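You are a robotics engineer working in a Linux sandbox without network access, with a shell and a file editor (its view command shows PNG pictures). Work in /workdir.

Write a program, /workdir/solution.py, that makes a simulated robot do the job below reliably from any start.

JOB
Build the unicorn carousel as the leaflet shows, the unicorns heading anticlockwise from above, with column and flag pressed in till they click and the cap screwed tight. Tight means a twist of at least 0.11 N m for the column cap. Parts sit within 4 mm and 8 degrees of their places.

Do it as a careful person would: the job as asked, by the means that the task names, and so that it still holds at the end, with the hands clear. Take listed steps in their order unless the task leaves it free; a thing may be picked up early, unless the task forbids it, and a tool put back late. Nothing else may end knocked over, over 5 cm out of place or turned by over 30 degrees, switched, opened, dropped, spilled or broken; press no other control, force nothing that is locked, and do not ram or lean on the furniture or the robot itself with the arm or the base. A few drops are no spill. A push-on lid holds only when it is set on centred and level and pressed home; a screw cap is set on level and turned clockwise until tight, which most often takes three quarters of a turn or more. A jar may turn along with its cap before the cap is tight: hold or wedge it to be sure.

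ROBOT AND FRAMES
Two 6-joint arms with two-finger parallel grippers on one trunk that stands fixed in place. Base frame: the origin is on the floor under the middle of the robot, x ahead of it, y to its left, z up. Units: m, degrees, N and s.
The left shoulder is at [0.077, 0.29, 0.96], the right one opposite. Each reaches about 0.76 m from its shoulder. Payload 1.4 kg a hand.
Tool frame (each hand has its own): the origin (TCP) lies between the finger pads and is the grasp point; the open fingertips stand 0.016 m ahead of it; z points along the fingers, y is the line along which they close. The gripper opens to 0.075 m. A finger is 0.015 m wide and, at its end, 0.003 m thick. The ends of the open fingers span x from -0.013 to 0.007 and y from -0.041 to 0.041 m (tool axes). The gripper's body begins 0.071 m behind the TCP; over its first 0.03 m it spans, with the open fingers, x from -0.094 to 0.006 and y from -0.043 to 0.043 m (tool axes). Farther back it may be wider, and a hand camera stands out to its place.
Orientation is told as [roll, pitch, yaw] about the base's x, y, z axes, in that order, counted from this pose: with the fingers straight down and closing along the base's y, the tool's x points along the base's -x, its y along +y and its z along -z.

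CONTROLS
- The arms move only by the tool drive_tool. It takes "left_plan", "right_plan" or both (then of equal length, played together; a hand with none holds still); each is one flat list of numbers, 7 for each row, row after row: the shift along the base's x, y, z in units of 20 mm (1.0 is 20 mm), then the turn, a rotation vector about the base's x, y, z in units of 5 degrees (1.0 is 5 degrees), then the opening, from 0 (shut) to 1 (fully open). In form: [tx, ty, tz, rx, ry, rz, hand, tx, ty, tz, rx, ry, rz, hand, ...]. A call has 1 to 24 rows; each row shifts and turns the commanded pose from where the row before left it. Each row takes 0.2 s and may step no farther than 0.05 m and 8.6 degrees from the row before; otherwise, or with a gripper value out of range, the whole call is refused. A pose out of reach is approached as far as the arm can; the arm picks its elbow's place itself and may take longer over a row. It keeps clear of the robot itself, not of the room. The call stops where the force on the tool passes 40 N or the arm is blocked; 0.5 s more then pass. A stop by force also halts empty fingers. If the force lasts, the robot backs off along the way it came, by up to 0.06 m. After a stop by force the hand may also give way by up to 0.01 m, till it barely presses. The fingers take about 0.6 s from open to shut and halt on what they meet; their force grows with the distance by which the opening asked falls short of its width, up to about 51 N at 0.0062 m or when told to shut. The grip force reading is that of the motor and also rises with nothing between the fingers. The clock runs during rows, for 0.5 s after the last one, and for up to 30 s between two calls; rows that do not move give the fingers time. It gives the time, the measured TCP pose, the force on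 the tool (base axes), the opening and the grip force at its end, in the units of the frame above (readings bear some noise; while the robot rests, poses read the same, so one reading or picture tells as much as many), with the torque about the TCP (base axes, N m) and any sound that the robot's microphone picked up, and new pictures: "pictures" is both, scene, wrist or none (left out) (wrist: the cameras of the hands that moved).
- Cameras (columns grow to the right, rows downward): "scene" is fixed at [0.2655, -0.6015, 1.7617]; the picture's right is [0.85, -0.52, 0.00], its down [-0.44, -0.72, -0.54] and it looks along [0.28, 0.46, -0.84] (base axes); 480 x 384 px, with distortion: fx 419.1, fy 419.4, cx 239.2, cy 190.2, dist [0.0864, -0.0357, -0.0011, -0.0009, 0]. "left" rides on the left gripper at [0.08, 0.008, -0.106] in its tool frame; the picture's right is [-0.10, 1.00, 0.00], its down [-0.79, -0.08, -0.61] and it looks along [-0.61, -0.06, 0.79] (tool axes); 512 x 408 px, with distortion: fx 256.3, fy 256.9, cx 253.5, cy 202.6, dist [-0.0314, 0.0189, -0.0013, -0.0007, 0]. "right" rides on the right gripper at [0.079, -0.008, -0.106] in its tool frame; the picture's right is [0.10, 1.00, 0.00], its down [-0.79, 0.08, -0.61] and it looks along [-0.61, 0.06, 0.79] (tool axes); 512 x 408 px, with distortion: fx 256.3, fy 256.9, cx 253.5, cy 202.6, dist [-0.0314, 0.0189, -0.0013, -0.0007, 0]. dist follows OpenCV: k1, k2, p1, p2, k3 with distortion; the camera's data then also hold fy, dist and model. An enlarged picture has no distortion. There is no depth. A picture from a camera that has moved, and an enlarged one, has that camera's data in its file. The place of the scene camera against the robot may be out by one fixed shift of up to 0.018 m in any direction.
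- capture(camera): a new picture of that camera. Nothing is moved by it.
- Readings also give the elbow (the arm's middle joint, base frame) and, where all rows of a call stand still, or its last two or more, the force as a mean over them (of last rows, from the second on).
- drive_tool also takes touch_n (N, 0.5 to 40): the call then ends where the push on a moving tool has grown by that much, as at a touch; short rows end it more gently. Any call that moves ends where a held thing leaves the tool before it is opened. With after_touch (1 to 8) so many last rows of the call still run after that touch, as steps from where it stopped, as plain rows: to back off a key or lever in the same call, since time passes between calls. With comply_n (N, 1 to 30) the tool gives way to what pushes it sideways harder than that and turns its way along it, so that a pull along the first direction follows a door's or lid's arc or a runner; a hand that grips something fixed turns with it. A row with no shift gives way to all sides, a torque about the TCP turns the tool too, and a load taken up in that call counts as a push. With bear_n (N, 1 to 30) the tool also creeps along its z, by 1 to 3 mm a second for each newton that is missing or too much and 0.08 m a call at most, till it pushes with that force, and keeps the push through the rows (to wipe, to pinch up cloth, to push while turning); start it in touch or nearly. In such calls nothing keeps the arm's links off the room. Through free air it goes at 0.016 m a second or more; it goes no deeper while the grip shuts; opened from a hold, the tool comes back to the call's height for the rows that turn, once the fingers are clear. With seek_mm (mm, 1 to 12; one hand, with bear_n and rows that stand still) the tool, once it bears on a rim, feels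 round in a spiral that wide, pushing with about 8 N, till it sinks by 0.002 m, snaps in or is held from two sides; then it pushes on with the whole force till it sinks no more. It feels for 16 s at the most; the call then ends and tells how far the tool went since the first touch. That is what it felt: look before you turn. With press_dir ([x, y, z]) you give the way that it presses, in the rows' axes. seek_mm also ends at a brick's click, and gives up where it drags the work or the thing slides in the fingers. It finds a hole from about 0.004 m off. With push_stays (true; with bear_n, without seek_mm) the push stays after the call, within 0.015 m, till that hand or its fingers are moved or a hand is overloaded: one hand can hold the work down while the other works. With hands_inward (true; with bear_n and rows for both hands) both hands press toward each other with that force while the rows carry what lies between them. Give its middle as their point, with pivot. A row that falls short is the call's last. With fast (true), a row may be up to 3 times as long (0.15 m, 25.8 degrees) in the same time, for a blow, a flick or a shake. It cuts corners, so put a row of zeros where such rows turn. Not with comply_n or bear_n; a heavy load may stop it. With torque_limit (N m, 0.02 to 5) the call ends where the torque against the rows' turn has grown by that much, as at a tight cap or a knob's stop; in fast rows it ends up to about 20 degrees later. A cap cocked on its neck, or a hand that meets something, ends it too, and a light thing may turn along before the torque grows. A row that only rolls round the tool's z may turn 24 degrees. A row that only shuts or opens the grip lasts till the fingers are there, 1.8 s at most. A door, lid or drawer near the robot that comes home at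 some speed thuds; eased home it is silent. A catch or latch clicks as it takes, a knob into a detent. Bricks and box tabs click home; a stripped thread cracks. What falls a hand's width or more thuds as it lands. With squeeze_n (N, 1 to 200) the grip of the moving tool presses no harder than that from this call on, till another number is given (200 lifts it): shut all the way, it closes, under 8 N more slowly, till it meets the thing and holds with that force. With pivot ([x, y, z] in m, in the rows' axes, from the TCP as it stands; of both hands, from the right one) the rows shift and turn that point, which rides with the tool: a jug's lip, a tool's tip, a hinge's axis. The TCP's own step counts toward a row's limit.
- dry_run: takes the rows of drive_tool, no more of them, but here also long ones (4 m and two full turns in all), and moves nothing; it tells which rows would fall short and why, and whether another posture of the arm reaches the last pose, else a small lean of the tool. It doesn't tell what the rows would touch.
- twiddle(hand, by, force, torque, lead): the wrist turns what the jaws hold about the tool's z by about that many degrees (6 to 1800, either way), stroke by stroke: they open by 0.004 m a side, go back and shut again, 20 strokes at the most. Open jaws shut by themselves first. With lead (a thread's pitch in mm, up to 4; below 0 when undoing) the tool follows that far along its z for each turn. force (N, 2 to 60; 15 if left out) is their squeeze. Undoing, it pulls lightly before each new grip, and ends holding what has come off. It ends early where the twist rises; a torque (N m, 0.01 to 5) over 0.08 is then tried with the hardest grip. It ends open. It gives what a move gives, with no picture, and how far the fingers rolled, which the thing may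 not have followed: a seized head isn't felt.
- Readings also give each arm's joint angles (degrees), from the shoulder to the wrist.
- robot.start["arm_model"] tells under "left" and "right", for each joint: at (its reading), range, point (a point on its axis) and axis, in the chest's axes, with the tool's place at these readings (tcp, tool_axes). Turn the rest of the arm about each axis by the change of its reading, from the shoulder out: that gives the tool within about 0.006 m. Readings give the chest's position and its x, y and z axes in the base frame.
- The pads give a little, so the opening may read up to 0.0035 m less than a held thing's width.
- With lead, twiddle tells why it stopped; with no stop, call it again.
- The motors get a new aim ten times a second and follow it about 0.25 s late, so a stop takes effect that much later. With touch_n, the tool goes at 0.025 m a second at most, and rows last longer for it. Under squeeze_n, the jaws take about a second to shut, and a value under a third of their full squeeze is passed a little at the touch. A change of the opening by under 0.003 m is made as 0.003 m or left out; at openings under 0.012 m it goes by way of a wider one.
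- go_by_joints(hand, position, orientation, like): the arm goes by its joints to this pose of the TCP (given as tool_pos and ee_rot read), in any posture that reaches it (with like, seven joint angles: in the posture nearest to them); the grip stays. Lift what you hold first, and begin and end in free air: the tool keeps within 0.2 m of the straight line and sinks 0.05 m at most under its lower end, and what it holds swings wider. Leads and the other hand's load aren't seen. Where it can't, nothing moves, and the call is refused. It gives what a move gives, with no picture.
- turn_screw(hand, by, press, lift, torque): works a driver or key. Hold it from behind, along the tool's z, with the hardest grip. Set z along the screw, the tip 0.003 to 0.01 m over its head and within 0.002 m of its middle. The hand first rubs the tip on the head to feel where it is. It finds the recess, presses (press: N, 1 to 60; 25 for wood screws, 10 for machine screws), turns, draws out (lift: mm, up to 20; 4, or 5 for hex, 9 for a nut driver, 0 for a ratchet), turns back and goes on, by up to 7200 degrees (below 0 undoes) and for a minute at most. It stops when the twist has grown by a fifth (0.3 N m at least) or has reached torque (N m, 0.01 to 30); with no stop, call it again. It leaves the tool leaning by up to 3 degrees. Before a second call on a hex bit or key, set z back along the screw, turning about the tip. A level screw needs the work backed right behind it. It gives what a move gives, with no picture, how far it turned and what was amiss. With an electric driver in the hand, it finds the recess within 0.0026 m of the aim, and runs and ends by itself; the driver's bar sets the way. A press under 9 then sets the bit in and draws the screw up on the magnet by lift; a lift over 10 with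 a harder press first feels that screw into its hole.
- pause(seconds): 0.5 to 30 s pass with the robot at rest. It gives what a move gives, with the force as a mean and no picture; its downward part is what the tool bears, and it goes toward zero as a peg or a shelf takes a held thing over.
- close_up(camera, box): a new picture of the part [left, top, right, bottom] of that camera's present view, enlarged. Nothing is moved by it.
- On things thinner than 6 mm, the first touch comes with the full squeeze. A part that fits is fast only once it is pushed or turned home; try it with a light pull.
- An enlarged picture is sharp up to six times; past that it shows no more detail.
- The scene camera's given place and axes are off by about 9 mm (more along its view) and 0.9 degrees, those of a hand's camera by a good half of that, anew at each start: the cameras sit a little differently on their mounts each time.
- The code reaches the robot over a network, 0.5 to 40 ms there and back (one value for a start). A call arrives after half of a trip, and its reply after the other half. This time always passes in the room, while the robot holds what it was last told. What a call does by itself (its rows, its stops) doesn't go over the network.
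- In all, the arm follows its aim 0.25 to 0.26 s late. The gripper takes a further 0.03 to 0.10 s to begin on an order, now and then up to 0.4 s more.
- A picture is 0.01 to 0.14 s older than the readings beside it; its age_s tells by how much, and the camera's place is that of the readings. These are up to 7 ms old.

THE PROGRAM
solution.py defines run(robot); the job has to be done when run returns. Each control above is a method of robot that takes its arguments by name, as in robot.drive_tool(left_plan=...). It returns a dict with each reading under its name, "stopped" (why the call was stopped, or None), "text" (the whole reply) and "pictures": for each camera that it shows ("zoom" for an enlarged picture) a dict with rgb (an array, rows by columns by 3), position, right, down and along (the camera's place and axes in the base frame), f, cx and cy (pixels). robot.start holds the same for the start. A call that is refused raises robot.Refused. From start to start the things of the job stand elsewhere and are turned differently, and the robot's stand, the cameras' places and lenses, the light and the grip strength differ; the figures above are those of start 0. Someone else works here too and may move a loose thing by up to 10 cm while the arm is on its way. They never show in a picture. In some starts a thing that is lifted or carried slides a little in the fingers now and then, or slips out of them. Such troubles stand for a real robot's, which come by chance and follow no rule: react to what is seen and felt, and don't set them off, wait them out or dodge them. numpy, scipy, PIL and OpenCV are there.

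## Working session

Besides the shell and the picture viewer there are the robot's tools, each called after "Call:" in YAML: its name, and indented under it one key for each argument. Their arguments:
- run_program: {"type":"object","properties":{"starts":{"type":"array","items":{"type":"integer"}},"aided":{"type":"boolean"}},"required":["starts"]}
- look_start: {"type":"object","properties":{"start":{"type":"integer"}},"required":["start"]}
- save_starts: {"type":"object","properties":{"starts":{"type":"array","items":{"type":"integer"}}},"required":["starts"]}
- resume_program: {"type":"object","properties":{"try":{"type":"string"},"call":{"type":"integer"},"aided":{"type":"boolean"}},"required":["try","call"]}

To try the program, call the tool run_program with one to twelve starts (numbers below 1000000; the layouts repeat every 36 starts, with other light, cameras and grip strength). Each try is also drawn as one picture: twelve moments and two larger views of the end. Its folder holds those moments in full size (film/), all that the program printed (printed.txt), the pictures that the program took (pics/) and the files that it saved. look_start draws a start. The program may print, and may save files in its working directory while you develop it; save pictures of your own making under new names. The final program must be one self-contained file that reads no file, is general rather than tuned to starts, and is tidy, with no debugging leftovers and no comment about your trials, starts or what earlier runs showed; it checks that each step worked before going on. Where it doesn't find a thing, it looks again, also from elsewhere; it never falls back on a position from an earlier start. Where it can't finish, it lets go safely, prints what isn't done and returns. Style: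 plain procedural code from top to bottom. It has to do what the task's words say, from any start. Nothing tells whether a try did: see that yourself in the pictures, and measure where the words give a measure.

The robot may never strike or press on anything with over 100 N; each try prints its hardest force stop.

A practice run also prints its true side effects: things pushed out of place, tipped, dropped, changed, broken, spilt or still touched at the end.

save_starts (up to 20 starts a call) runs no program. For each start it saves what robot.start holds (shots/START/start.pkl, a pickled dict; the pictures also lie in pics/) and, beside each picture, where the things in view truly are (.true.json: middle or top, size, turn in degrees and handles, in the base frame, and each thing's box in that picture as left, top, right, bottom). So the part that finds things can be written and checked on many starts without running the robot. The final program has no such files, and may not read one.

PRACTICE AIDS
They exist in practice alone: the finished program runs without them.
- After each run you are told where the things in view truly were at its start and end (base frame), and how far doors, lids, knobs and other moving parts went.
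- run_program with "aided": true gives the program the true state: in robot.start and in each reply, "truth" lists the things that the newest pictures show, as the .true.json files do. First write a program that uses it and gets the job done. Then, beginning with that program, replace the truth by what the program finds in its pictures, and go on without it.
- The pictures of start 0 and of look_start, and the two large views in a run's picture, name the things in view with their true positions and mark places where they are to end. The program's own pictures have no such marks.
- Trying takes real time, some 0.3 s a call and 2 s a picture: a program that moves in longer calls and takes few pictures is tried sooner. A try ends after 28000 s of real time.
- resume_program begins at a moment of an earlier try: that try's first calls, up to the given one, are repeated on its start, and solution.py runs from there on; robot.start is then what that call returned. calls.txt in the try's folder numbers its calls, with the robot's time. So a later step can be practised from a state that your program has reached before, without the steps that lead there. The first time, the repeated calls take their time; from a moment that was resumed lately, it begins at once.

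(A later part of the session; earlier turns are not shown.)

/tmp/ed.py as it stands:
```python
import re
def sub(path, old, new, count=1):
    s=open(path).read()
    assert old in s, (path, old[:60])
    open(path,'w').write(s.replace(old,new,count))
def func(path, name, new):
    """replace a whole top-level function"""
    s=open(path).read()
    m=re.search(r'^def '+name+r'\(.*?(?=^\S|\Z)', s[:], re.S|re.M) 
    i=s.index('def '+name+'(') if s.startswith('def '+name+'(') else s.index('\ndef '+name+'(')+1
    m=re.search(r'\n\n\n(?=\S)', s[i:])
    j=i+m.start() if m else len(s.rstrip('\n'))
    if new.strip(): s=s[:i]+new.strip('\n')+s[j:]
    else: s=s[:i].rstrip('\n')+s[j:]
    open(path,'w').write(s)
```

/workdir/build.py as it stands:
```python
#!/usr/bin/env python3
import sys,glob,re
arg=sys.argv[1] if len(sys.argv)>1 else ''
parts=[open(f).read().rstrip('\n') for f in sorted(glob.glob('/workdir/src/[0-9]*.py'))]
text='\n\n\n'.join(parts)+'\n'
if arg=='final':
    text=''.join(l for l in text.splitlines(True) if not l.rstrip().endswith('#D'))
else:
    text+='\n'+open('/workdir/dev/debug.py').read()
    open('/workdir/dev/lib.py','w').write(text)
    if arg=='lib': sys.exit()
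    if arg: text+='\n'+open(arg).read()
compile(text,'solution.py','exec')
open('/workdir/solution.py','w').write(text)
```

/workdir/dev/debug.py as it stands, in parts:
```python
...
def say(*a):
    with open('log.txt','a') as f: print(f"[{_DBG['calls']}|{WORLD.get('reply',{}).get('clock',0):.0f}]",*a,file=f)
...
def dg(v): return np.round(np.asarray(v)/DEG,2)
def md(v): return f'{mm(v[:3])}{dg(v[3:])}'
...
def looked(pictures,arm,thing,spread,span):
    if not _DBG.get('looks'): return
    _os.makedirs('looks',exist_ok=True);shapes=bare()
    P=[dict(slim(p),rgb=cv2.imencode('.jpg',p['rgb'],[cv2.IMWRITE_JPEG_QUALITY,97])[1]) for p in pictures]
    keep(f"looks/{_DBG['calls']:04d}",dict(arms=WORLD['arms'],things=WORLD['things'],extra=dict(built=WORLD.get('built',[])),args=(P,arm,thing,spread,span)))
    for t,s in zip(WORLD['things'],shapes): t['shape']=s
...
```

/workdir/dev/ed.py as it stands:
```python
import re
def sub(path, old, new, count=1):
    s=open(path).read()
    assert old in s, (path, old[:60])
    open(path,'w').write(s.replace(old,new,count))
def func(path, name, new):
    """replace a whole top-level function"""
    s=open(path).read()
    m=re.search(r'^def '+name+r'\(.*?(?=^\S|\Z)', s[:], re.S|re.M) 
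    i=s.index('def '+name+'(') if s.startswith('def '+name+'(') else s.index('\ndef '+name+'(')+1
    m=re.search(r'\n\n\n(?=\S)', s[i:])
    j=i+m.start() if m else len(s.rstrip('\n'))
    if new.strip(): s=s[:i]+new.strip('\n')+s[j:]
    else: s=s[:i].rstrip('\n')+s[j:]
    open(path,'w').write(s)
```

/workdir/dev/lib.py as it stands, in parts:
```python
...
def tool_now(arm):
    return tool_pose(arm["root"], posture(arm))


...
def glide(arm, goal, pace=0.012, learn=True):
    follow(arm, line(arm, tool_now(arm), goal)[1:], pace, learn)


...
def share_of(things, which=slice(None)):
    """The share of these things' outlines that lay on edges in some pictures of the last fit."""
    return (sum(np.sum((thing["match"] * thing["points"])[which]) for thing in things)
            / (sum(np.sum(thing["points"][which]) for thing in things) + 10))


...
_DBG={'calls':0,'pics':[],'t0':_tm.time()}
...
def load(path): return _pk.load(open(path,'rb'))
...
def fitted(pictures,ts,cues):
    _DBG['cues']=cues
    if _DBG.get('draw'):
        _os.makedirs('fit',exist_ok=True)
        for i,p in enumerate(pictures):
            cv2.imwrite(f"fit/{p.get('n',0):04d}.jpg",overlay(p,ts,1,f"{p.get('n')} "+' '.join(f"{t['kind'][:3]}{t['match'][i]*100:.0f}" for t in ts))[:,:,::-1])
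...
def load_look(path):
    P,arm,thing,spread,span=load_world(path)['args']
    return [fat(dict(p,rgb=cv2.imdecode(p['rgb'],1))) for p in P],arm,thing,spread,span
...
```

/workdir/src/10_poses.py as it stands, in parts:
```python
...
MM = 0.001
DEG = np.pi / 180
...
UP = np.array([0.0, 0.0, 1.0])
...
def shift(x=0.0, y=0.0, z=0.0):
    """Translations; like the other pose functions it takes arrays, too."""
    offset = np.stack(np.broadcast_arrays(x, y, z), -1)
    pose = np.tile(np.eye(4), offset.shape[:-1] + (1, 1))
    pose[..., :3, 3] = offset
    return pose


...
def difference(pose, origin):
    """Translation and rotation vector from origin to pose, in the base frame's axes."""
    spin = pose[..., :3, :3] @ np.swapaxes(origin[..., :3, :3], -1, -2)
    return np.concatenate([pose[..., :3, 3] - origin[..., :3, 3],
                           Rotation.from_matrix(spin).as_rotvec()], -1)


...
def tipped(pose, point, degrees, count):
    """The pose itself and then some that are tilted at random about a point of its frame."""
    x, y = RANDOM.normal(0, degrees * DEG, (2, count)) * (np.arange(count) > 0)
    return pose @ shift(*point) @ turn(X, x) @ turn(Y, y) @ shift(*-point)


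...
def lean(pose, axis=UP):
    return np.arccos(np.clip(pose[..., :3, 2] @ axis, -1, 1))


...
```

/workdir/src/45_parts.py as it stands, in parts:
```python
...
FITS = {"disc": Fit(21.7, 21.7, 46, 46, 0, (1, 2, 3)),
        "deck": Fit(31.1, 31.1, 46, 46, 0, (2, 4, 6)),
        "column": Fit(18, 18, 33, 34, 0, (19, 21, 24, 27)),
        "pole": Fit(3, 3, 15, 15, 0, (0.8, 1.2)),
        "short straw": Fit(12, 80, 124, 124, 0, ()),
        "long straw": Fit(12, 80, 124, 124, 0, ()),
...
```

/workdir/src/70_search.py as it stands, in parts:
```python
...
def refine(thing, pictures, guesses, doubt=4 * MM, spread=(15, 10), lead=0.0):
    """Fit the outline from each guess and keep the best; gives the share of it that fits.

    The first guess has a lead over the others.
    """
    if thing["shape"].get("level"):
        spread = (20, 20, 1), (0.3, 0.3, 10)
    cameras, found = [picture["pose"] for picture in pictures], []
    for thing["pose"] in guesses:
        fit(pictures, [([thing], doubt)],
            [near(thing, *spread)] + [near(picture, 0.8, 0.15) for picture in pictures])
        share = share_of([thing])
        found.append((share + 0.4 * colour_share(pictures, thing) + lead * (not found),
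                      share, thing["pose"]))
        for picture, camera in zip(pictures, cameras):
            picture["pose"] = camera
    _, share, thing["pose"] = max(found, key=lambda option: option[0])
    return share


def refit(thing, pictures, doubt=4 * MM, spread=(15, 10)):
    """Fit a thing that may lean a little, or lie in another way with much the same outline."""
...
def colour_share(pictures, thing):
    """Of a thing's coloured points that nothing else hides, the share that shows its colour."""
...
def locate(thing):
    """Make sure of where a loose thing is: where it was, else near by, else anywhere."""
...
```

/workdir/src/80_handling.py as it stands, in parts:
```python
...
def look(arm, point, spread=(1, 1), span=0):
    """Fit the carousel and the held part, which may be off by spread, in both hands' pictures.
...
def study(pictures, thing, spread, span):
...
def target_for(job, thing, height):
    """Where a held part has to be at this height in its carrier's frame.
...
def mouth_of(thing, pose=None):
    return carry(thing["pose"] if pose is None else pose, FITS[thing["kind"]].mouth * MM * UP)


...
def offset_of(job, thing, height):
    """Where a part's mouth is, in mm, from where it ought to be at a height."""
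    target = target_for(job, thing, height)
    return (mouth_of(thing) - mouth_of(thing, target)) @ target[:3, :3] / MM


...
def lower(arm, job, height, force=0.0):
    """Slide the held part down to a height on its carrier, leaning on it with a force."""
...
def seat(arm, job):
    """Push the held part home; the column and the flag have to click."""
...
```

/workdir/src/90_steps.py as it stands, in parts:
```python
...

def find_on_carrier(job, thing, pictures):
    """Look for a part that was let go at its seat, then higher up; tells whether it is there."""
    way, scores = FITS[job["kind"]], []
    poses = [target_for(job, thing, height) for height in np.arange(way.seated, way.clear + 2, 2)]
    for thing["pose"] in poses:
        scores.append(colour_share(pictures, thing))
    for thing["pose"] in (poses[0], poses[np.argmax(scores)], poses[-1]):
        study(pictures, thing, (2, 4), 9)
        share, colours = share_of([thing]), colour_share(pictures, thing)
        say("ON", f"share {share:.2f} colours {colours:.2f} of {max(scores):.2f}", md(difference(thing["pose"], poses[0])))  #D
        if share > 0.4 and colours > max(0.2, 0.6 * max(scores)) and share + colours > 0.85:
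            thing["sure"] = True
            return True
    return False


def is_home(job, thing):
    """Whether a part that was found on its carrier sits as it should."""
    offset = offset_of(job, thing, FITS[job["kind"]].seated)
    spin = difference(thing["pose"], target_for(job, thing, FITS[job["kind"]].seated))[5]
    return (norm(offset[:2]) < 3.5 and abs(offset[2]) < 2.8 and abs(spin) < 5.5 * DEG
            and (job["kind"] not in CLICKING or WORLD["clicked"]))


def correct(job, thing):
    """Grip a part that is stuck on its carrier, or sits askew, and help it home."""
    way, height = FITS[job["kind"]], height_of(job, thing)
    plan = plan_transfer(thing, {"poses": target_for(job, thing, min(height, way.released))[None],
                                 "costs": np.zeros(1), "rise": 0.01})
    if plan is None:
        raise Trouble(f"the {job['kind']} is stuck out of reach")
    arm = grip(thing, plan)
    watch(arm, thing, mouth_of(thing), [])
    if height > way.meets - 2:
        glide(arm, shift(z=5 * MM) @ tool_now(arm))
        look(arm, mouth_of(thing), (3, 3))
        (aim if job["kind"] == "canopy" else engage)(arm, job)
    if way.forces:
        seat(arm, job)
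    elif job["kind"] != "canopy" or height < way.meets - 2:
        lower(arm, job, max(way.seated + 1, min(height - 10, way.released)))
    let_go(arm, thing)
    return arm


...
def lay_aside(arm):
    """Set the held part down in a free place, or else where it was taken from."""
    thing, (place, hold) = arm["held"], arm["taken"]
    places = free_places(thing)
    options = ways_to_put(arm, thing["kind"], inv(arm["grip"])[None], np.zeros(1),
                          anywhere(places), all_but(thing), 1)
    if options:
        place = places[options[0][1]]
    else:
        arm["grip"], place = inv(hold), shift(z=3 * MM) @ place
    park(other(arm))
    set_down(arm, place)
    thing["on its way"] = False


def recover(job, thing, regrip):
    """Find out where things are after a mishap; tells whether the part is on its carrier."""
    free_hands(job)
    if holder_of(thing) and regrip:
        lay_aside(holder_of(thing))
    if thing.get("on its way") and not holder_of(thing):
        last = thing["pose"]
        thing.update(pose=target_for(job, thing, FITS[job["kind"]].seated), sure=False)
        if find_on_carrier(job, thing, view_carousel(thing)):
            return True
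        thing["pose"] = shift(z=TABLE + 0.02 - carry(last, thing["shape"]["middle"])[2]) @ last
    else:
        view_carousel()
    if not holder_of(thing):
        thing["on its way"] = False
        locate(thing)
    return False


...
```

```bash
cd /workdir && cat > /tmp/e2.py <<'EOF'
import sys; sys.path.insert(0,'dev')
from ed import *
func('src/90_steps.py','find_on_carrier','''
def find_on_carrier(job, thing, pictures):
    """Look for a part that was let go at its seat, then higher up; tells whether it is there."""
    way, scores = FITS[job["kind"]], []
    looked(pictures, pictures[0]["arm"], thing, "on", job)  #D
    poses = [target_for(job, thing, height) for height in np.arange(way.seated, way.clear + 2, 2)]
    for thing["pose"] in poses:
        scores.append(colour_share(pictures, thing))
    for thing["pose"] in (poses[0], poses[np.argmax(scores)], poses[-1]):
        study(pictures, thing, (2, 4), 9)
        share, colours = share_of([thing]), colour_share(pictures, thing)
        say("ON", f"share {share:.2f} colours {colours:.2f} of {max(scores):.2f}", md(difference(thing["pose"], poses[0])))  #D
        if share > 0.4 and colours > max(0.2, 0.6 * max(scores)) and share + colours > 0.85:
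            thing["sure"] = True
            return True
    return find_tipped(job, thing, pictures)


def find_tipped(job, thing, pictures):
    """Look for a part that hangs askew on its carrier's top; tells whether it is there."""
    way = FITS[job["kind"]]
    thing["pose"] = target_for(job, thing, way.meets - 3)
    for tilt in (10, 10, 5, 3):
        guesses = tipped(thing["pose"], way.mouth * MM * UP, tilt, 12)
        share = refine(thing, pictures, guesses, 4 * MM, (3, 5))
    colours, offset = colour_share(pictures, thing), offset_of(job, thing, way.meets)
    say("TIPPED", f"share {share:.2f} colours {colours:.2f}", offset, dg(lean(thing["pose"])))  #D
    thing["sure"] = share > 0.55 and colours > 0.4 and norm(offset / [1, 1, 2]) < 9
    return thing["sure"]
''')
sub('src/90_steps.py','''    if height > way.meets - 2:
        glide(arm, shift(z=5 * MM) @ tool_now(arm))
        look(arm, mouth_of(thing), (3, 3))
        (aim if job["kind"] == "canopy" else engage)(arm, job)
    if way.forces:
        seat(arm, job)
    elif job["kind"] != "canopy" or height < way.meets - 2:
        lower(arm, job, max(way.seated + 1, min(height - 10, way.released)))
''','''    askew = lean(thing["pose"], job["carrier"]["pose"][:3, 2]) > 6 * DEG
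    anew = height > way.meets - (12 if askew else 2)
    if anew:
        glide(arm, shift(z=max(way.meets + 5 - height, 5) * MM) @ tool_now(arm))
        look(arm, mouth_of(thing), (3, 3), 9)
        (aim if job["kind"] == "canopy" else engage)(arm, job)
    if way.forces:
        seat(arm, job)
    elif job["kind"] != "canopy" or not anew:
        lower(arm, job, max(way.seated + 1, min(height - 10, way.released)))
''')
sub('src/90_steps.py','''        thing["on its way"] = False
        locate(thing)
    return False''','''        locate(thing)
        thing["on its way"] = False
    return False''')
EOF
python3 /tmp/e2.py && ./build.py lib && ./build.py && ls runs/067_start12 runs/067_start12/looks | head -40; cat dev/debug.py | head -60
```

```text
runs/067_start12:
calls.txt
end.pkl
film
film.png
fit
log.txt
looks
pics
printed.txt
s01.pkl
s02.pkl
s03.pkl
s04.pkl
s05.pkl
s06.pkl
solution.py
w01.pkl
w02.pkl
w03.pkl
w04.pkl
w05.pkl
w06.pkl
w07.pkl
w08.pkl
w09.pkl

runs/067_start12/looks:
0179.pkl
0186.pkl
0189.pkl
0192.pkl
0195.pkl
0198.pkl
0204.pkl
0207.pkl
0210.pkl
0213.pkl
0216.pkl
0233.pkl
import pickle as _pk, time as _tm, os as _os
np.set_printoptions(precision=2,suppress=True,linewidth=170)
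_DBG={'calls':0,'pics':[],'t0':_tm.time()}
def say(*a):
    with open('log.txt','a') as f: print(f"[{_DBG['calls']}|{WORLD.get('reply',{}).get('clock',0):.0f}]",*a,file=f)
def trace(arm,plan,reply):
    _DBG['calls']+=1
    if [l for l in reply['text'].splitlines() if not l.startswith(('left_','right_','chest','clock','stops so')) and 'allow a turn' not in l]: say('EVENT',arm['side'],[l for l in reply['text'].splitlines() if not l.startswith(('left_','right_','chest','clock','stops so')) and 'allow a turn' not in l])
def mm(v): return np.round(np.asarray(v)*1e3,1)
def dg(v): return np.round(np.asarray(v)/DEG,2)
def md(v): return f'{mm(v[:3])}{dg(v[3:])}'
def radial(arm,v):
    u=unit((arm['held']['pose'][:3,3]-arm['root'][:3,3])[:2]);return mm([v@u,v@[-u[1],u[0]]])
def keep(name,obj): _pk.dump(obj,open(name+'.pkl','wb'))
def load(path): return _pk.load(open(path,'rb'))
def slim(p): return {**{k:p[k] for k in ('rgb','f','centre','hands')},'pose':p['pose'].copy(),'side':p['arm']['side'] if 'arm' in p else p['side'],'n':p.get('n',-1),'scale':p.get('scale',p['f']/.4),'loads':[dict(kind=l['kind'],pose=l['pose'].copy()) for l in p.get('loads',[])]}
def fat(p):
    p=dict(p);p['smooth']=cv2.GaussianBlur(p['rgb'].astype(np.float32),(0,0),.8);p['pose']=p['pose'].copy();p.setdefault('scale',p['f']/.4);p['loads']=[dict(l,shape=SHAPES[l['kind']]) for l in p.get('loads',[])]
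    for a in WORLD['arms']:
        if a['side']==p['side']: p['arm']=a
    return p
def snapped(p,told):
    _DBG['calls']+=1;p['n']=_DBG['calls'];a=p['arm']
    p['drift']=difference(standing(told['position'],told['along'],told['right']),tool_pose(a['stand'],a['read'])@a['given mount'])
    if _DBG.get('keep'): _DBG['pics'].append(dict(slim(p),tag=_DBG.get('tag')))
def overlay(p,things,z=1.5,text=''):
    im=cv2.resize(p['rgb'],None,fx=z,fy=z,interpolation=cv2.INTER_CUBIC)
    for k,t in enumerate(things):
        for x in drawn(p,t)[1]: cv2.circle(im,tuple(np.round(((x+.5)*z-.5)*16).astype(int).tolist()),13,[(255,255,0),(0,255,0),(0,255,255),(255,0,0)][k%4],-1,cv2.LINE_AA,4)
    im=np.ascontiguousarray(im[::-1,::-1]);cv2.putText(im,text,(4,16),0,.5,(255,255,0),1,cv2.LINE_AA)
    return im
def fitted(pictures,ts,cues):
    _DBG['cues']=cues
    if _DBG.get('draw'):
        _os.makedirs('fit',exist_ok=True)
        for i,p in enumerate(pictures):
            cv2.imwrite(f"fit/{p.get('n',0):04d}.jpg",overlay(p,ts,1,f"{p.get('n')} "+' '.join(f"{t['kind'][:3]}{t['match'][i]*100:.0f}" for t in ts))[:,:,::-1])
def grid(ims,cols=3,scale=1,out='/tmp/a.png'):
    ims=[cv2.resize(np.ascontiguousarray(i),None,fx=scale,fy=scale,interpolation=cv2.INTER_CUBIC if scale>1 else cv2.INTER_AREA) for i in ims]
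    h=max(i.shape[0] for i in ims);w=max(i.shape[1] for i in ims);M=np.zeros(((len(ims)+cols-1)//cols*h,cols*w,3),np.uint8)
    for k,i in enumerate(ims): M[k//cols*h:k//cols*h+i.shape[0],k%cols*w:k%cols*w+i.shape[1]]=i
    cv2.imwrite(out,M[:,:,::-1])
def begin(robot):
    WORLD['robot']=robot;WORLD['arms']=[new_arm('left',1,robot.start),new_arm('right',-1,robot.start)];take_readings(robot.start)
def save_world(name):
    shapes=bare();keep(name,dict(arms=WORLD['arms'],things=WORLD['things'],extra={k:v for k,v in WORLD.items() if k not in ('robot','arms','things','reply','tiles','calibration')}));say('saved',name)
    for t,s in zip(WORLD['things'],shapes): t['shape']=s
def load_world(path,robot=None):
    D=load(path);WORLD.update(D['extra']);WORLD['arms']=D['arms'];WORLD['things']=D['things']
    if things_of('room'):
        things_of('room')[0]['kind']='stand';new_thing('walls',shift(*things_of('base')[0]['pose'][:2,3],TABLE))
    for t in D['things']: t['shape']=SHAPES[t['kind']];t.setdefault('lean',np.eye(4));t.setdefault('squash',np.eye(4))
    things_of('base')[0].setdefault('home',shift(*things_of('base')[0]['pose'][:2,3],TABLE))
    if 'middle' not in D['extra']: WORLD['middle']=things_of('base')[0]['pose'][:2,3];WORLD['clicked']=any(t['placed'] for t in things_of('column'))
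    if robot: WORLD['robot']=robot;take_readings(robot.start)
    return D
def bare():
    shapes=[t.pop('shape') for t in WORLD['things']]
    return shapes
def looked(pictures,arm,thing,spread,span):
```

```bash
cd /workdir && cat > /tmp/e3.py <<'EOF'
import sys; sys.path.insert(0,'dev')
from ed import *
sub('src/70_search.py','''    cameras, found = [picture["pose"] for picture in pictures], []
''','''    cameras, found = [picture["pose"] for picture in pictures], []
    draw, _DBG["draw"] = _DBG.get("draw"), 0  #D
''')
sub('src/70_search.py','''    _, share, thing["pose"] = max(found, key=lambda option: option[0])
    return share
''','''    _, share, thing["pose"] = max(found, key=lambda option: option[0])
    _DBG["draw"] = draw; fitted(pictures, [thing], None)  #D
    return share
''')
EOF
python3 /tmp/e3.py && ./build.py lib && ./build.py && cat > dev/o20.py <<'EOF'
from lib import *
import glob,time,sys
_DBG['draw']=0;_DBG['looks']=0
import lib
lib.say=lambda *a:None
for run in sys.argv[1:]:
  for f in sorted(glob.glob(f'/workdir/runs/{run}/looks/*.pkl')):
    A=load(f)['args']
    if A[2] is None or not isinstance(A[3],tuple) or A[2]['kind']!='pole' or A[4]<=9: continue
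    P,arm,thing,spread,span=load_look(f)
    try: study(P,thing,spread,span)
    except Trouble as e: print(f,e);continue
    was=thing['pose'];s0=share_of([thing]);t=time.time()
    s=refit(thing,P,2*MM,(2,2))
    print(f[-22:],f'{s0:.2f} {s:.2f}',md(difference(thing['pose'],was)),f'{time.time()-t:.1f}s')
EOF
./py o20.py 067_start10 067_start12 067_start13 067_start15 067_start14 067_start4 2>&1 | tail -40
```

```text
Traceback (most recent call last):
  File "/workdir/dev/o20.py", line 3, in <module>
    _DBG['draw']=0;_DBG['looks']=0
    ^^^^
NameError: name '_DBG' is not defined
```

```bash
cd /workdir && sed -i 's/^from lib import \*/from lib import *\nfrom lib import _DBG/' dev/o20.py && ./py o20.py 067_start10 067_start12 067_start13 067_start15 067_start14 067_start4 2>&1 | tail -40
```

```text
start10/looks/0276.pkl 0.82 0.82 [ 0.1 -0.  -0.1][-0.04 -0.   -0.  ] 0.8s
start10/looks/0312.pkl 0.83 0.82 [ 0.2  0.1 -0.1][-0.13  0.07 -0.  ] 0.8s
start10/looks/0345.pkl 0.84 0.81 [ 0.3  0.  -0.1][ 0.03 -0.02  0.  ] 0.9s
start10/looks/0380.pkl 0.87 0.87 [-0.  -0.  -0.1][-0.    0.19  0.  ] 0.9s
start12/looks/0477.pkl 0.91 0.92 [ 0.4  0.2 -0.2][-0.   -0.01 -0.  ] 0.9s
start12/looks/0522.pkl 0.73 0.85 [ 0.5 -0.6  9. ][-0.05 -0.01  0.  ] 0.9s
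start12/looks/0576.pkl 0.88 0.87 [ 0.2  0.2 -0.2][-0.02  0.    0.  ] 0.8s
start12/looks/0944.pkl 0.52 0.48 [ 0.2  0.1 -9.1][-0.64  0.38  0.01] 1.1s
start12/looks/1032.pkl 0.86 0.87 [-0.3 -0.1 -0.1][0.06 0.1  0.  ] 1.0s
start13/looks/0327.pkl 0.89 0.89 [ 0.1 -0.  -0. ][ 0.16 -0.05  0.  ] 0.9s
start13/looks/0356.pkl 0.86 0.86 [ 0.1 -0.1 -0.1][-0.04  0.05 -0.  ] 0.9s
start13/looks/0390.pkl 0.85 0.84 [ 0.2 -0.1 -0.1][-0.09  0.15 -0.  ] 1.0s
start13/looks/0429.pkl 0.59 0.87 [ 0.1  0.3 -1. ][ 1.39 -0.04 -0.01] 1.0s
start15/looks/0394.pkl 0.82 0.87 [-0.3 -0.6  0.4][ 0.01 -0.37 -0.  ] 0.9s
start15/looks/0429.pkl 0.81 0.82 [ 0.1 -0.2 -0.1][-0.01 -0.04  0.  ] 0.9s
```

Call:
run_program:
  starts: [12,13,16,17,18]

```text
start 12: the program ran to its end; ended at 2206 s after 1117 calls; force stops 0; side effects: none; picture: runs/068_start12/film.png
truly, at the start (base frame, m): carousel base middle [0.44, 0.05, 0.763], turned -90.0 degrees; bearing disc middle [0.352, -0.373, 0.754], turned 101.0 degrees; carousel deck middle [0.573, -0.344, 0.764], turned -62.0 degrees; carousel pole middle [0.377, -0.177, 0.811], turned -90.0 degrees; long straw middle [0.44, -0.296, 0.769], turned 171.0 degrees; foam unicorn middle [0.344, 0.45, 0.779], turned 180.0 degrees; carousel pole middle [0.377, -0.227, 0.811], turned -90.0 degrees; short straw middle [0.255, -0.387, 0.749], turned 93.0 degrees; foam unicorn middle [0.344, 0.4, 0.779], turned -180.0 degrees; carousel pole middle [0.377, -0.277, 0.811], turned -90.0 degrees; long straw middle [0.554, -0.094, 0.745], turned -180.0 degrees; foam unicorn middle [0.344, 0.35, 0.779], turned -180.0 degrees; carousel pole middle [0.377, -0.327, 0.811], turned -90.0 degrees; short straw middle [0.536, -0.086, 0.749], turned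 -69.0 degrees; foam unicorn middle [0.344, 0.3, 0.779], turned -180.0 degrees; striped canopy middle [0.503, 0.427, 0.777], turned -175.0 degrees
truly, at the end (base frame, m): carousel base middle [0.453, 0.046, 0.763], turned -99.0 degrees; carousel deck middle [0.453, 0.046, 0.787], turned 97.0 degrees; carousel pole middle [0.398, 0.039, 0.837], turned -8.0 degrees; long straw middle [0.509, 0.053, 0.807], turned -58.0 degrees; foam unicorn middle [0.509, 0.054, 0.843], turned 97.0 degrees; carousel pole middle [0.509, 0.053, 0.837], turned 103.0 degrees; short straw middle [0.446, 0.102, 0.796], turned -130.0 degrees; foam unicorn middle [0.445, 0.101, 0.822], turned -173.0 degrees; carousel pole middle [0.459, -0.01, 0.837], turned 111.0 degrees; long straw middle [0.398, 0.039, 0.807], turned -4.0 degrees; foam unicorn middle [0.398, 0.038, 0.843], turned -82.0 degrees; carousel pole middle [0.447, 0.101, 0.837], turned 172.0 degrees; short straw middle [0.46, -0.009, 0.796], turned 57.0 degrees; foam unicorn middle [0.46, -0.01, 0.822], turned 9.0 degrees; striped canopy middle [0.453, 0.046, 0.909], turned 165.0 degrees; roof crown middle [0.453, 0.046, 0.937], turned 27.0 degrees
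The carousel is built.

start 13: the program ran to its end; ended at 2315 s after 1159 calls; force stops 0; side effects: none; picture: runs/068_start13/film.png
truly, at the start (base frame, m): carousel base middle [0.427, -0.037, 0.763], turned -83.0 degrees; bearing disc middle [0.382, -0.546, 0.745], turned -172.0 degrees; carousel deck middle [0.538, -0.419, 0.764], turned 80.0 degrees; carousel pole middle [0.377, -0.277, 0.811], turned -90.0 degrees; long straw middle [0.546, -0.104, 0.76], turned 115.0 degrees; foam unicorn middle [0.36, 0.362, 0.779], turned -177.0 degrees; carousel pole middle [0.377, -0.327, 0.811], turned -90.0 degrees; short straw middle [0.359, -0.177, 0.749], turned 159.0 degrees; foam unicorn middle [0.363, 0.313, 0.779], turned -177.0 degrees; carousel pole middle [0.377, -0.377, 0.811], turned -90.0 degrees; long straw middle [0.482, -0.266, 0.769], turned 14.0 degrees; foam unicorn middle [0.365, 0.263, 0.779], turned -177.0 degrees; carousel pole middle [0.377, -0.427, 0.811], turned -90.0 degrees; foam unicorn middle [0.368, 0.213, 0.779], turned -177.0 degrees; striped canopy middle [0.597, 0.323, 0.777], turned 127.0 degrees; roof crown middle [0.276, 0.235, 0.752], turned 174.0 degrees
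truly, at the end (base frame, m): carousel base middle [0.428, -0.037, 0.763], turned -83.0 degrees; carousel deck middle [0.428, -0.037, 0.787], turned 7.0 degrees; long straw middle [0.484, -0.03, 0.807], turned -83.0 degrees; foam unicorn middle [0.484, -0.028, 0.843], turned 100.0 degrees; carousel pole middle [0.483, -0.03, 0.837], turned 169.0 degrees; short straw middle [0.435, -0.092, 0.796], turned 24.0 degrees; foam unicorn middle [0.42, 0.018, 0.822], turned -174.0 degrees; carousel pole middle [0.435, -0.092, 0.837], turned 149.0 degrees; long straw middle [0.372, -0.045, 0.807], turned -165.0 degrees; foam unicorn middle [0.372, -0.049, 0.843], turned -81.0 degrees; carousel pole middle [0.372, -0.047, 0.837], turned 143.0 degrees; foam unicorn middle [0.436, -0.092, 0.822], turned 9.0 degrees; striped canopy middle [0.428, -0.036, 0.909], turned 123.0 degrees; roof crown middle [0.428, -0.037, 0.937], turned 128.0 degrees; striped column middle [0.428, -0.037, 0.869], turned -143.0 degrees; column cap middle [0.428, -0.037, 0.951], turned 161.0 degrees
The carousel is built.

start 16: the program ran to its end; ended at 2226 s after 1157 calls; force stops 0; side effects: none; picture: runs/068_start16/film.png
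truly, at the start (base frame, m): carousel base middle [0.421, 0.021, 0.763], turned -86.0 degrees; bearing disc middle [0.574, -0.036, 0.745], turned -32.0 degrees; carousel deck middle [0.53, -0.428, 0.764], turned -16.0 degrees; carousel pole middle [0.377, -0.227, 0.811], turned -90.0 degrees; long straw middle [0.597, -0.153, 0.76], turned -113.0 degrees; foam unicorn middle [0.372, 0.394, 0.779], turned -179.0 degrees; carousel pole middle [0.377, -0.277, 0.811], turned -90.0 degrees; foam unicorn middle [0.372, 0.344, 0.779], turned -179.0 degrees; carousel pole middle [0.377, -0.327, 0.811], turned -90.0 degrees; long straw middle [0.327, -0.134, 0.76], turned 137.0 degrees; foam unicorn middle [0.373, 0.294, 0.779], turned -179.0 degrees; carousel pole middle [0.377, -0.377, 0.811], turned -90.0 degrees; short straw middle [0.343, -0.268, 0.758], turned 118.0 degrees; foam unicorn middle [0.374, 0.244, 0.779], turned -179.0 degrees; striped canopy middle [0.574, 0.363, 0.777], turned -173.0 degrees; roof crown middle [0.278, 0.277, 0.752], turned 92.0 degrees
truly, at the end (base frame, m): carousel base middle [0.425, 0.025, 0.763], turned -86.0 degrees; carousel deck middle [0.425, 0.025, 0.787], turned -165.0 degrees; carousel pole middle [0.411, 0.079, 0.837], turned -146.0 degrees; long straw middle [0.371, 0.011, 0.807], turned 143.0 degrees; foam unicorn middle [0.479, 0.04, 0.843], turned 106.0 degrees; carousel pole middle [0.479, 0.04, 0.837], turned 179.0 degrees; short straw middle [0.439, -0.029, 0.796], turned -78.0 degrees; foam unicorn middle [0.41, 0.079, 0.822], turned -164.0 degrees; carousel pole middle [0.371, 0.011, 0.837], turned -119.0 degrees; long straw middle [0.479, 0.039, 0.807], turned 0.0 degrees; foam unicorn middle [0.371,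 0.01, 0.843], turned -74.0 degrees; short straw middle [0.411, 0.079, 0.796], turned -83.0 degrees; foam unicorn middle [0.44, -0.028, 0.822], turned 11.0 degrees; striped canopy middle [0.425, 0.026, 0.909], turned 117.0 degrees; roof crown middle [0.425, 0.025, 0.937], turned -17.0 degrees; striped column middle [0.425, 0.025, 0.869], turned -35.0 degrees
The carousel is built.

start 17: the program ran to its end; ended at 2624 s after 1291 calls; force stops 0; side effects: none; picture: runs/068_start17/film.png
truly, at the start (base frame, m): carousel base middle [0.47, -0.051, 0.763], turned -97.0 degrees; bearing disc middle [0.3, -0.035, 0.745], turned -153.0 degrees; carousel deck middle [0.508, -0.457, 0.764], turned 92.0 degrees; carousel pole middle [0.381, -0.298, 0.811], turned -93.0 degrees; long straw middle [0.33, -0.13, 0.76], turned -134.0 degrees; foam unicorn middle [0.33, 0.376, 0.779], turned 178.0 degrees; carousel pole middle [0.378, -0.348, 0.811], turned -93.0 degrees; short straw middle [0.307, -0.491, 0.758], turned 12.0 degrees; foam unicorn middle [0.328, 0.326, 0.779], turned 178.0 degrees; carousel pole middle [0.375, -0.398, 0.811], turned -93.0 degrees; long straw middle [0.41, -0.29, 0.769], turned 101.0 degrees; foam unicorn middle [0.326, 0.276, 0.779], turned 178.0 degrees; carousel pole middle [0.373, -0.448, 0.811], turned -93.0 degrees; short straw middle [0.319, -0.302, 0.758], turned 136.0 degrees; foam unicorn middle [0.325, 0.226, 0.779], turned 178.0 degrees; striped canopy middle [0.461, 0.403, 0.777], turned 180.0 degrees
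truly, at the end (base frame, m): carousel base middle [0.472, -0.052, 0.763], turned -97.0 degrees; bearing disc middle [0.473, -0.052, 0.767], turned 173.0 degrees; carousel deck middle [0.472, -0.052, 0.787], turned -10.0 degrees; carousel pole middle [0.482, 0.003, 0.837], turned -136.0 degrees; long straw middle [0.527, -0.062, 0.807], turned 173.0 degrees; foam unicorn middle [0.417, -0.044, 0.843], turned -98.0 degrees; carousel pole middle [0.417, -0.043, 0.837], turned -84.0 degrees; short straw middle [0.463, -0.107, 0.796], turned -50.0 degrees; foam unicorn middle [0.481, 0.003, 0.822], turned 170.0 degrees; carousel pole middle [0.527, -0.062, 0.837], turned -127.0 degrees; long straw middle [0.417, -0.043, 0.807], turned 47.0 degrees; foam unicorn middle [0.527, -0.061, 0.843], turned 83.0 degrees; carousel pole middle [0.464, -0.105, 0.837], turned -145.0 degrees; foam unicorn middle [0.465, -0.106, 0.822], turned -6.0 degrees; striped canopy middle [0.472, -0.052, 0.909], turned 152.0 degrees; roof crown middle [0.472, -0.052, 0.937], turned -166.0 degrees
The carousel is built.

start 18: the program ran to its end; ended at 871 s after 374 calls; force stops 0; side effects: none; picture: runs/068_start18/film.png
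truly, at the start (base frame, m): carousel base middle [0.359, -0.103, 0.763], turned -87.0 degrees; bearing disc middle [0.234, -0.237, 0.745], turned 13.0 degrees; carousel deck middle [0.459, -0.549, 0.763], turned 78.0 degrees; carousel pole middle [0.327, -0.327, 0.811], turned -90.0 degrees; long straw middle [0.254, -0.513, 0.769], turned 34.0 degrees; foam unicorn middle [0.286, 0.291, 0.779], turned 180.0 degrees; carousel pole middle [0.327, -0.377, 0.811], turned -90.0 degrees; short straw middle [0.204, -0.108, 0.749], turned 19.0 degrees; foam unicorn middle [0.286, 0.241, 0.779], turned 180.0 degrees; carousel pole middle [0.327, -0.427, 0.811], turned -90.0 degrees; long straw middle [0.227, -0.469, 0.745], turned -92.0 degrees; foam unicorn middle [0.286, 0.191, 0.779], turned 180.0 degrees; carousel pole middle [0.327, -0.477, 0.811], turned -90.0 degrees; short straw middle [0.413, -0.198, 0.749], turned -96.0 degrees; foam unicorn middle [0.285, 0.141, 0.779], turned 180.0 degrees; striped canopy middle [0.452, 0.316, 0.776], turned -21.0 degrees
truly, at the end (base frame, m): carousel base middle [0.358, -0.103, 0.763], turned -87.0 degrees; bearing disc middle [0.358, -0.103, 0.767], turned -111.0 degrees; carousel deck middle [0.358, -0.103, 0.787], turned -120.0 degrees; carousel pole middle [0.327, -0.327, 0.811], turned -90.0 degrees; long straw middle [0.254, -0.513, 0.769], turned 34.0 degrees; foam unicorn middle [0.286, 0.291, 0.779], turned 180.0 degrees; carousel pole middle [0.327, -0.377, 0.811], turned -90.0 degrees; short straw middle [0.38, -0.419, 0.754], turned -13.0 degrees; foam unicorn middle [0.286, 0.241, 0.779], turned 180.0 degrees; carousel pole middle [0.327, -0.427, 0.811], turned -90.0 degrees; long straw middle [0.227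, -0.469, 0.745], turned -92.0 degrees; foam unicorn middle [0.286, 0.191, 0.779], turned 180.0 degrees; carousel pole middle [0.327, -0.477, 0.811], turned -90.0 degrees; short straw middle [0.413, -0.198, 0.749], turned -96.0 degrees; foam unicorn middle [0.285, 0.141, 0.779], turned 180.0 degrees; striped canopy middle [0.452, 0.316, 0.776], turned -21.0 degrees
Stopped, because the column has to be taken in another way. Not done: the column, the poles, the straws, the unicorns, the canopy, the cap, screwing the cap tight, checking the unicorns' headings, the crown, the flag, checking the headings again
```

```bash
cd /workdir; for s in 12 13 16 17 18; do echo == $s; grep -E "MISHAP|shove|TIPPED|rejected|cal |EVENT.*(thud|crack|slip|left the)" runs/068_start$s/log.txt | cut -c1-190; done
```

```text
== 12
[29|70] cal left 0 [3.3 2.3 2.3 1.6 2.3 2.5 1.8 2.4 0.9] [3.6 0. ] [132.39 135.45 149.04]
[53|128] cal right 0 [3.3 2.3 2.3 1.6 2.3 2.5 1.8 2.4 0.9 1.  0.5 1.3 1.8 1.1 1.4 2.3 1.1 1.1] [3.6 3.6] [131.68 135.73 146.84]
[449|889] EVENT right ['heard: thud']
[456|905] MISHAP the short straw is not where it was
[780|1554] TIPPED share 0.74 colours 0.56 [ 2.24 -2.66 -6.93] 19.55
[780|1554] MISHAP the canopy is not in its place
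[787|1577] TIPPED share 0.85 colours 0.58 [ 1.26  0.25 -5.76] 19.88
== 13
[28|63] cal left 0 [1.  2.5 3.6 2.6 1.7 3.3 2.2 1.4 1.3] [4.1 0. ] [135.01 134.37 145.52]
[51|116] cal right 0 [1.  2.4 3.6 2.6 1.7 3.2 2.2 1.4 1.3 0.9 1.7 1.5 1.  1.8 1.5 1.8 1.5 1.5] [4.4 2.9] [131.33 138.99 155.21]
[216|475] shove right 5.5 [ 39.1 -21.9  10.3] [-56.1  34.4  -9. ] [ 0.7   0.25 -0.67] [27. 36. 45. 45. 39.] [  6.53  64.15  68.18   1.01  -9.57 -63.78]
[251|569] MISHAP the column has to be taken in another way
[268|609] MISHAP the column has to be taken in another way
[280|639] MISHAP the column has to be taken in another way
[292|667] MISHAP the column has to be taken in another way
== 16
[31|76] cal left 0 [2.  2.  1.1 1.5 4.2 0.5 0.8 2.5 1.1] [6.3 0. ] [113.18 113.95 117.98]
[54|134] cal right 0 [2.  2.  1.1 1.5 4.2 0.5 0.8 2.5 1.1 1.1 1.7 2.2 0.9 2.6 1.7 1.8 2.4 2.9] [6.3 4.5] [114.37  97.39  89.06]
== 17
[42|104] cal left 1 [2.4 1.8 1.4 2.3 1.5 1.6 1.2 2.4 2.1] [3.1 0. ] [140.46 108.35  99.5 ]
[66|162] cal right 0 [2.4 1.8 1.4 2.3 1.5 1.6 1.1 2.4 2.1 2.5 1.5 0.6 0.8 0.5 0.7 1.6 1.8 3.1] [3.1 3.5] [120.03 116.26 121.74]
[299|610] MISHAP the column has to be taken in another way
[466|906] shove right 4.7 [-37.2 -40.1 -23.3] [49.4 48.2 -9. ] [ 0.29  0.1  -0.95] [33. 48. 48. 48. 48.] [-35.22  23.19 120.86  26.59 -14.06 -52.69]
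[482|956] shove right 3.9 [-10.6   4.3 -30. ] [ 64.2 -22.7  -9. ] [ 0.32 -0.35 -0.88] [27. 48. 48. 48.  0.] [ -7.82  20.75 131.63   6.5   17.48 -11.13]
[495|995] shove right 4.3 [  0.4  19.5 -28.7] [ -1.3 -58.8  -9. ] [ 0.68  0.2  -0.71] [27. 48. 48. 48. 21.] [-28.01  16.78 145.33 -15.93 -29.42 -46.19]
[505|1027] shove right 2.9 [ -0.1  13.1 -40.1] [  5.9 -38.1  -9. ] [ 0.18 -0.37 -0.91] [18. 48. 48. 48. 48.] [ -4.88  32.11 118.46  17.74  20.53 -38.21]
[517|1061] shove right 0.6 [-41.2 -61.3 -55.8] [37.8 54.2  0. ] [ 0.57  0.26 -0.78] [ 0.  0.  0. 48. 48.] [-46.65  31.95 122.19  12.99 -35.56 -86.75]
[531|1103] MISHAP the pole cannot be taken
[629|1291] MISHAP the short straw is not where it was
[682|1391] MISHAP the long straw is not where it was
[726|1478] MISHAP the short straw is not where it was
[896|1856] EVENT right ['stopped in row 6 (right hand): the held thing left the tool; the commanded pose is now the measured one']
[896|1856] MISHAP the right arm was stopped
== 18
[29|63] cal left 0 [1.5 2.6 1.3 2.5 1.  1.1 2.  1.6 1.2] [3.8 0. ] [120.39 119.55 122.66]
[53|118] cal right 0 [1.5 2.6 1.3 2.5 1.  1.1 2.  1.6 1.2 2.  1.7 2.  1.3 2.7 2.1 2.  1.5 1.6] [4.1 3.6] [151.85 150.83 155.52]
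[165|406] shove left 8.8 [-4.1 -6.2 16.9] [35.4 32.3 -9. ] [-0.34 -0.45 -0.82] [21. 21.  0.  0.  0.] [-59.9   43.63  95.89  25.22  31.65  22.8 ]
[267|606] MISHAP the column has to be taken in another way
[284|650] MISHAP the column has to be taken in another way
[297|681] MISHAP the column has to be taken in another way
[312|723] MISHAP the column has to be taken in another way
[323|748] MISHAP the column has to be taken in another way
[336|780] MISHAP the column has to be taken in another way
[349|815] MISHAP the column has to be taken in another way
[362|844] MISHAP the column has to be taken in another way
[373|867] MISHAP the column has to be taken in another way
```

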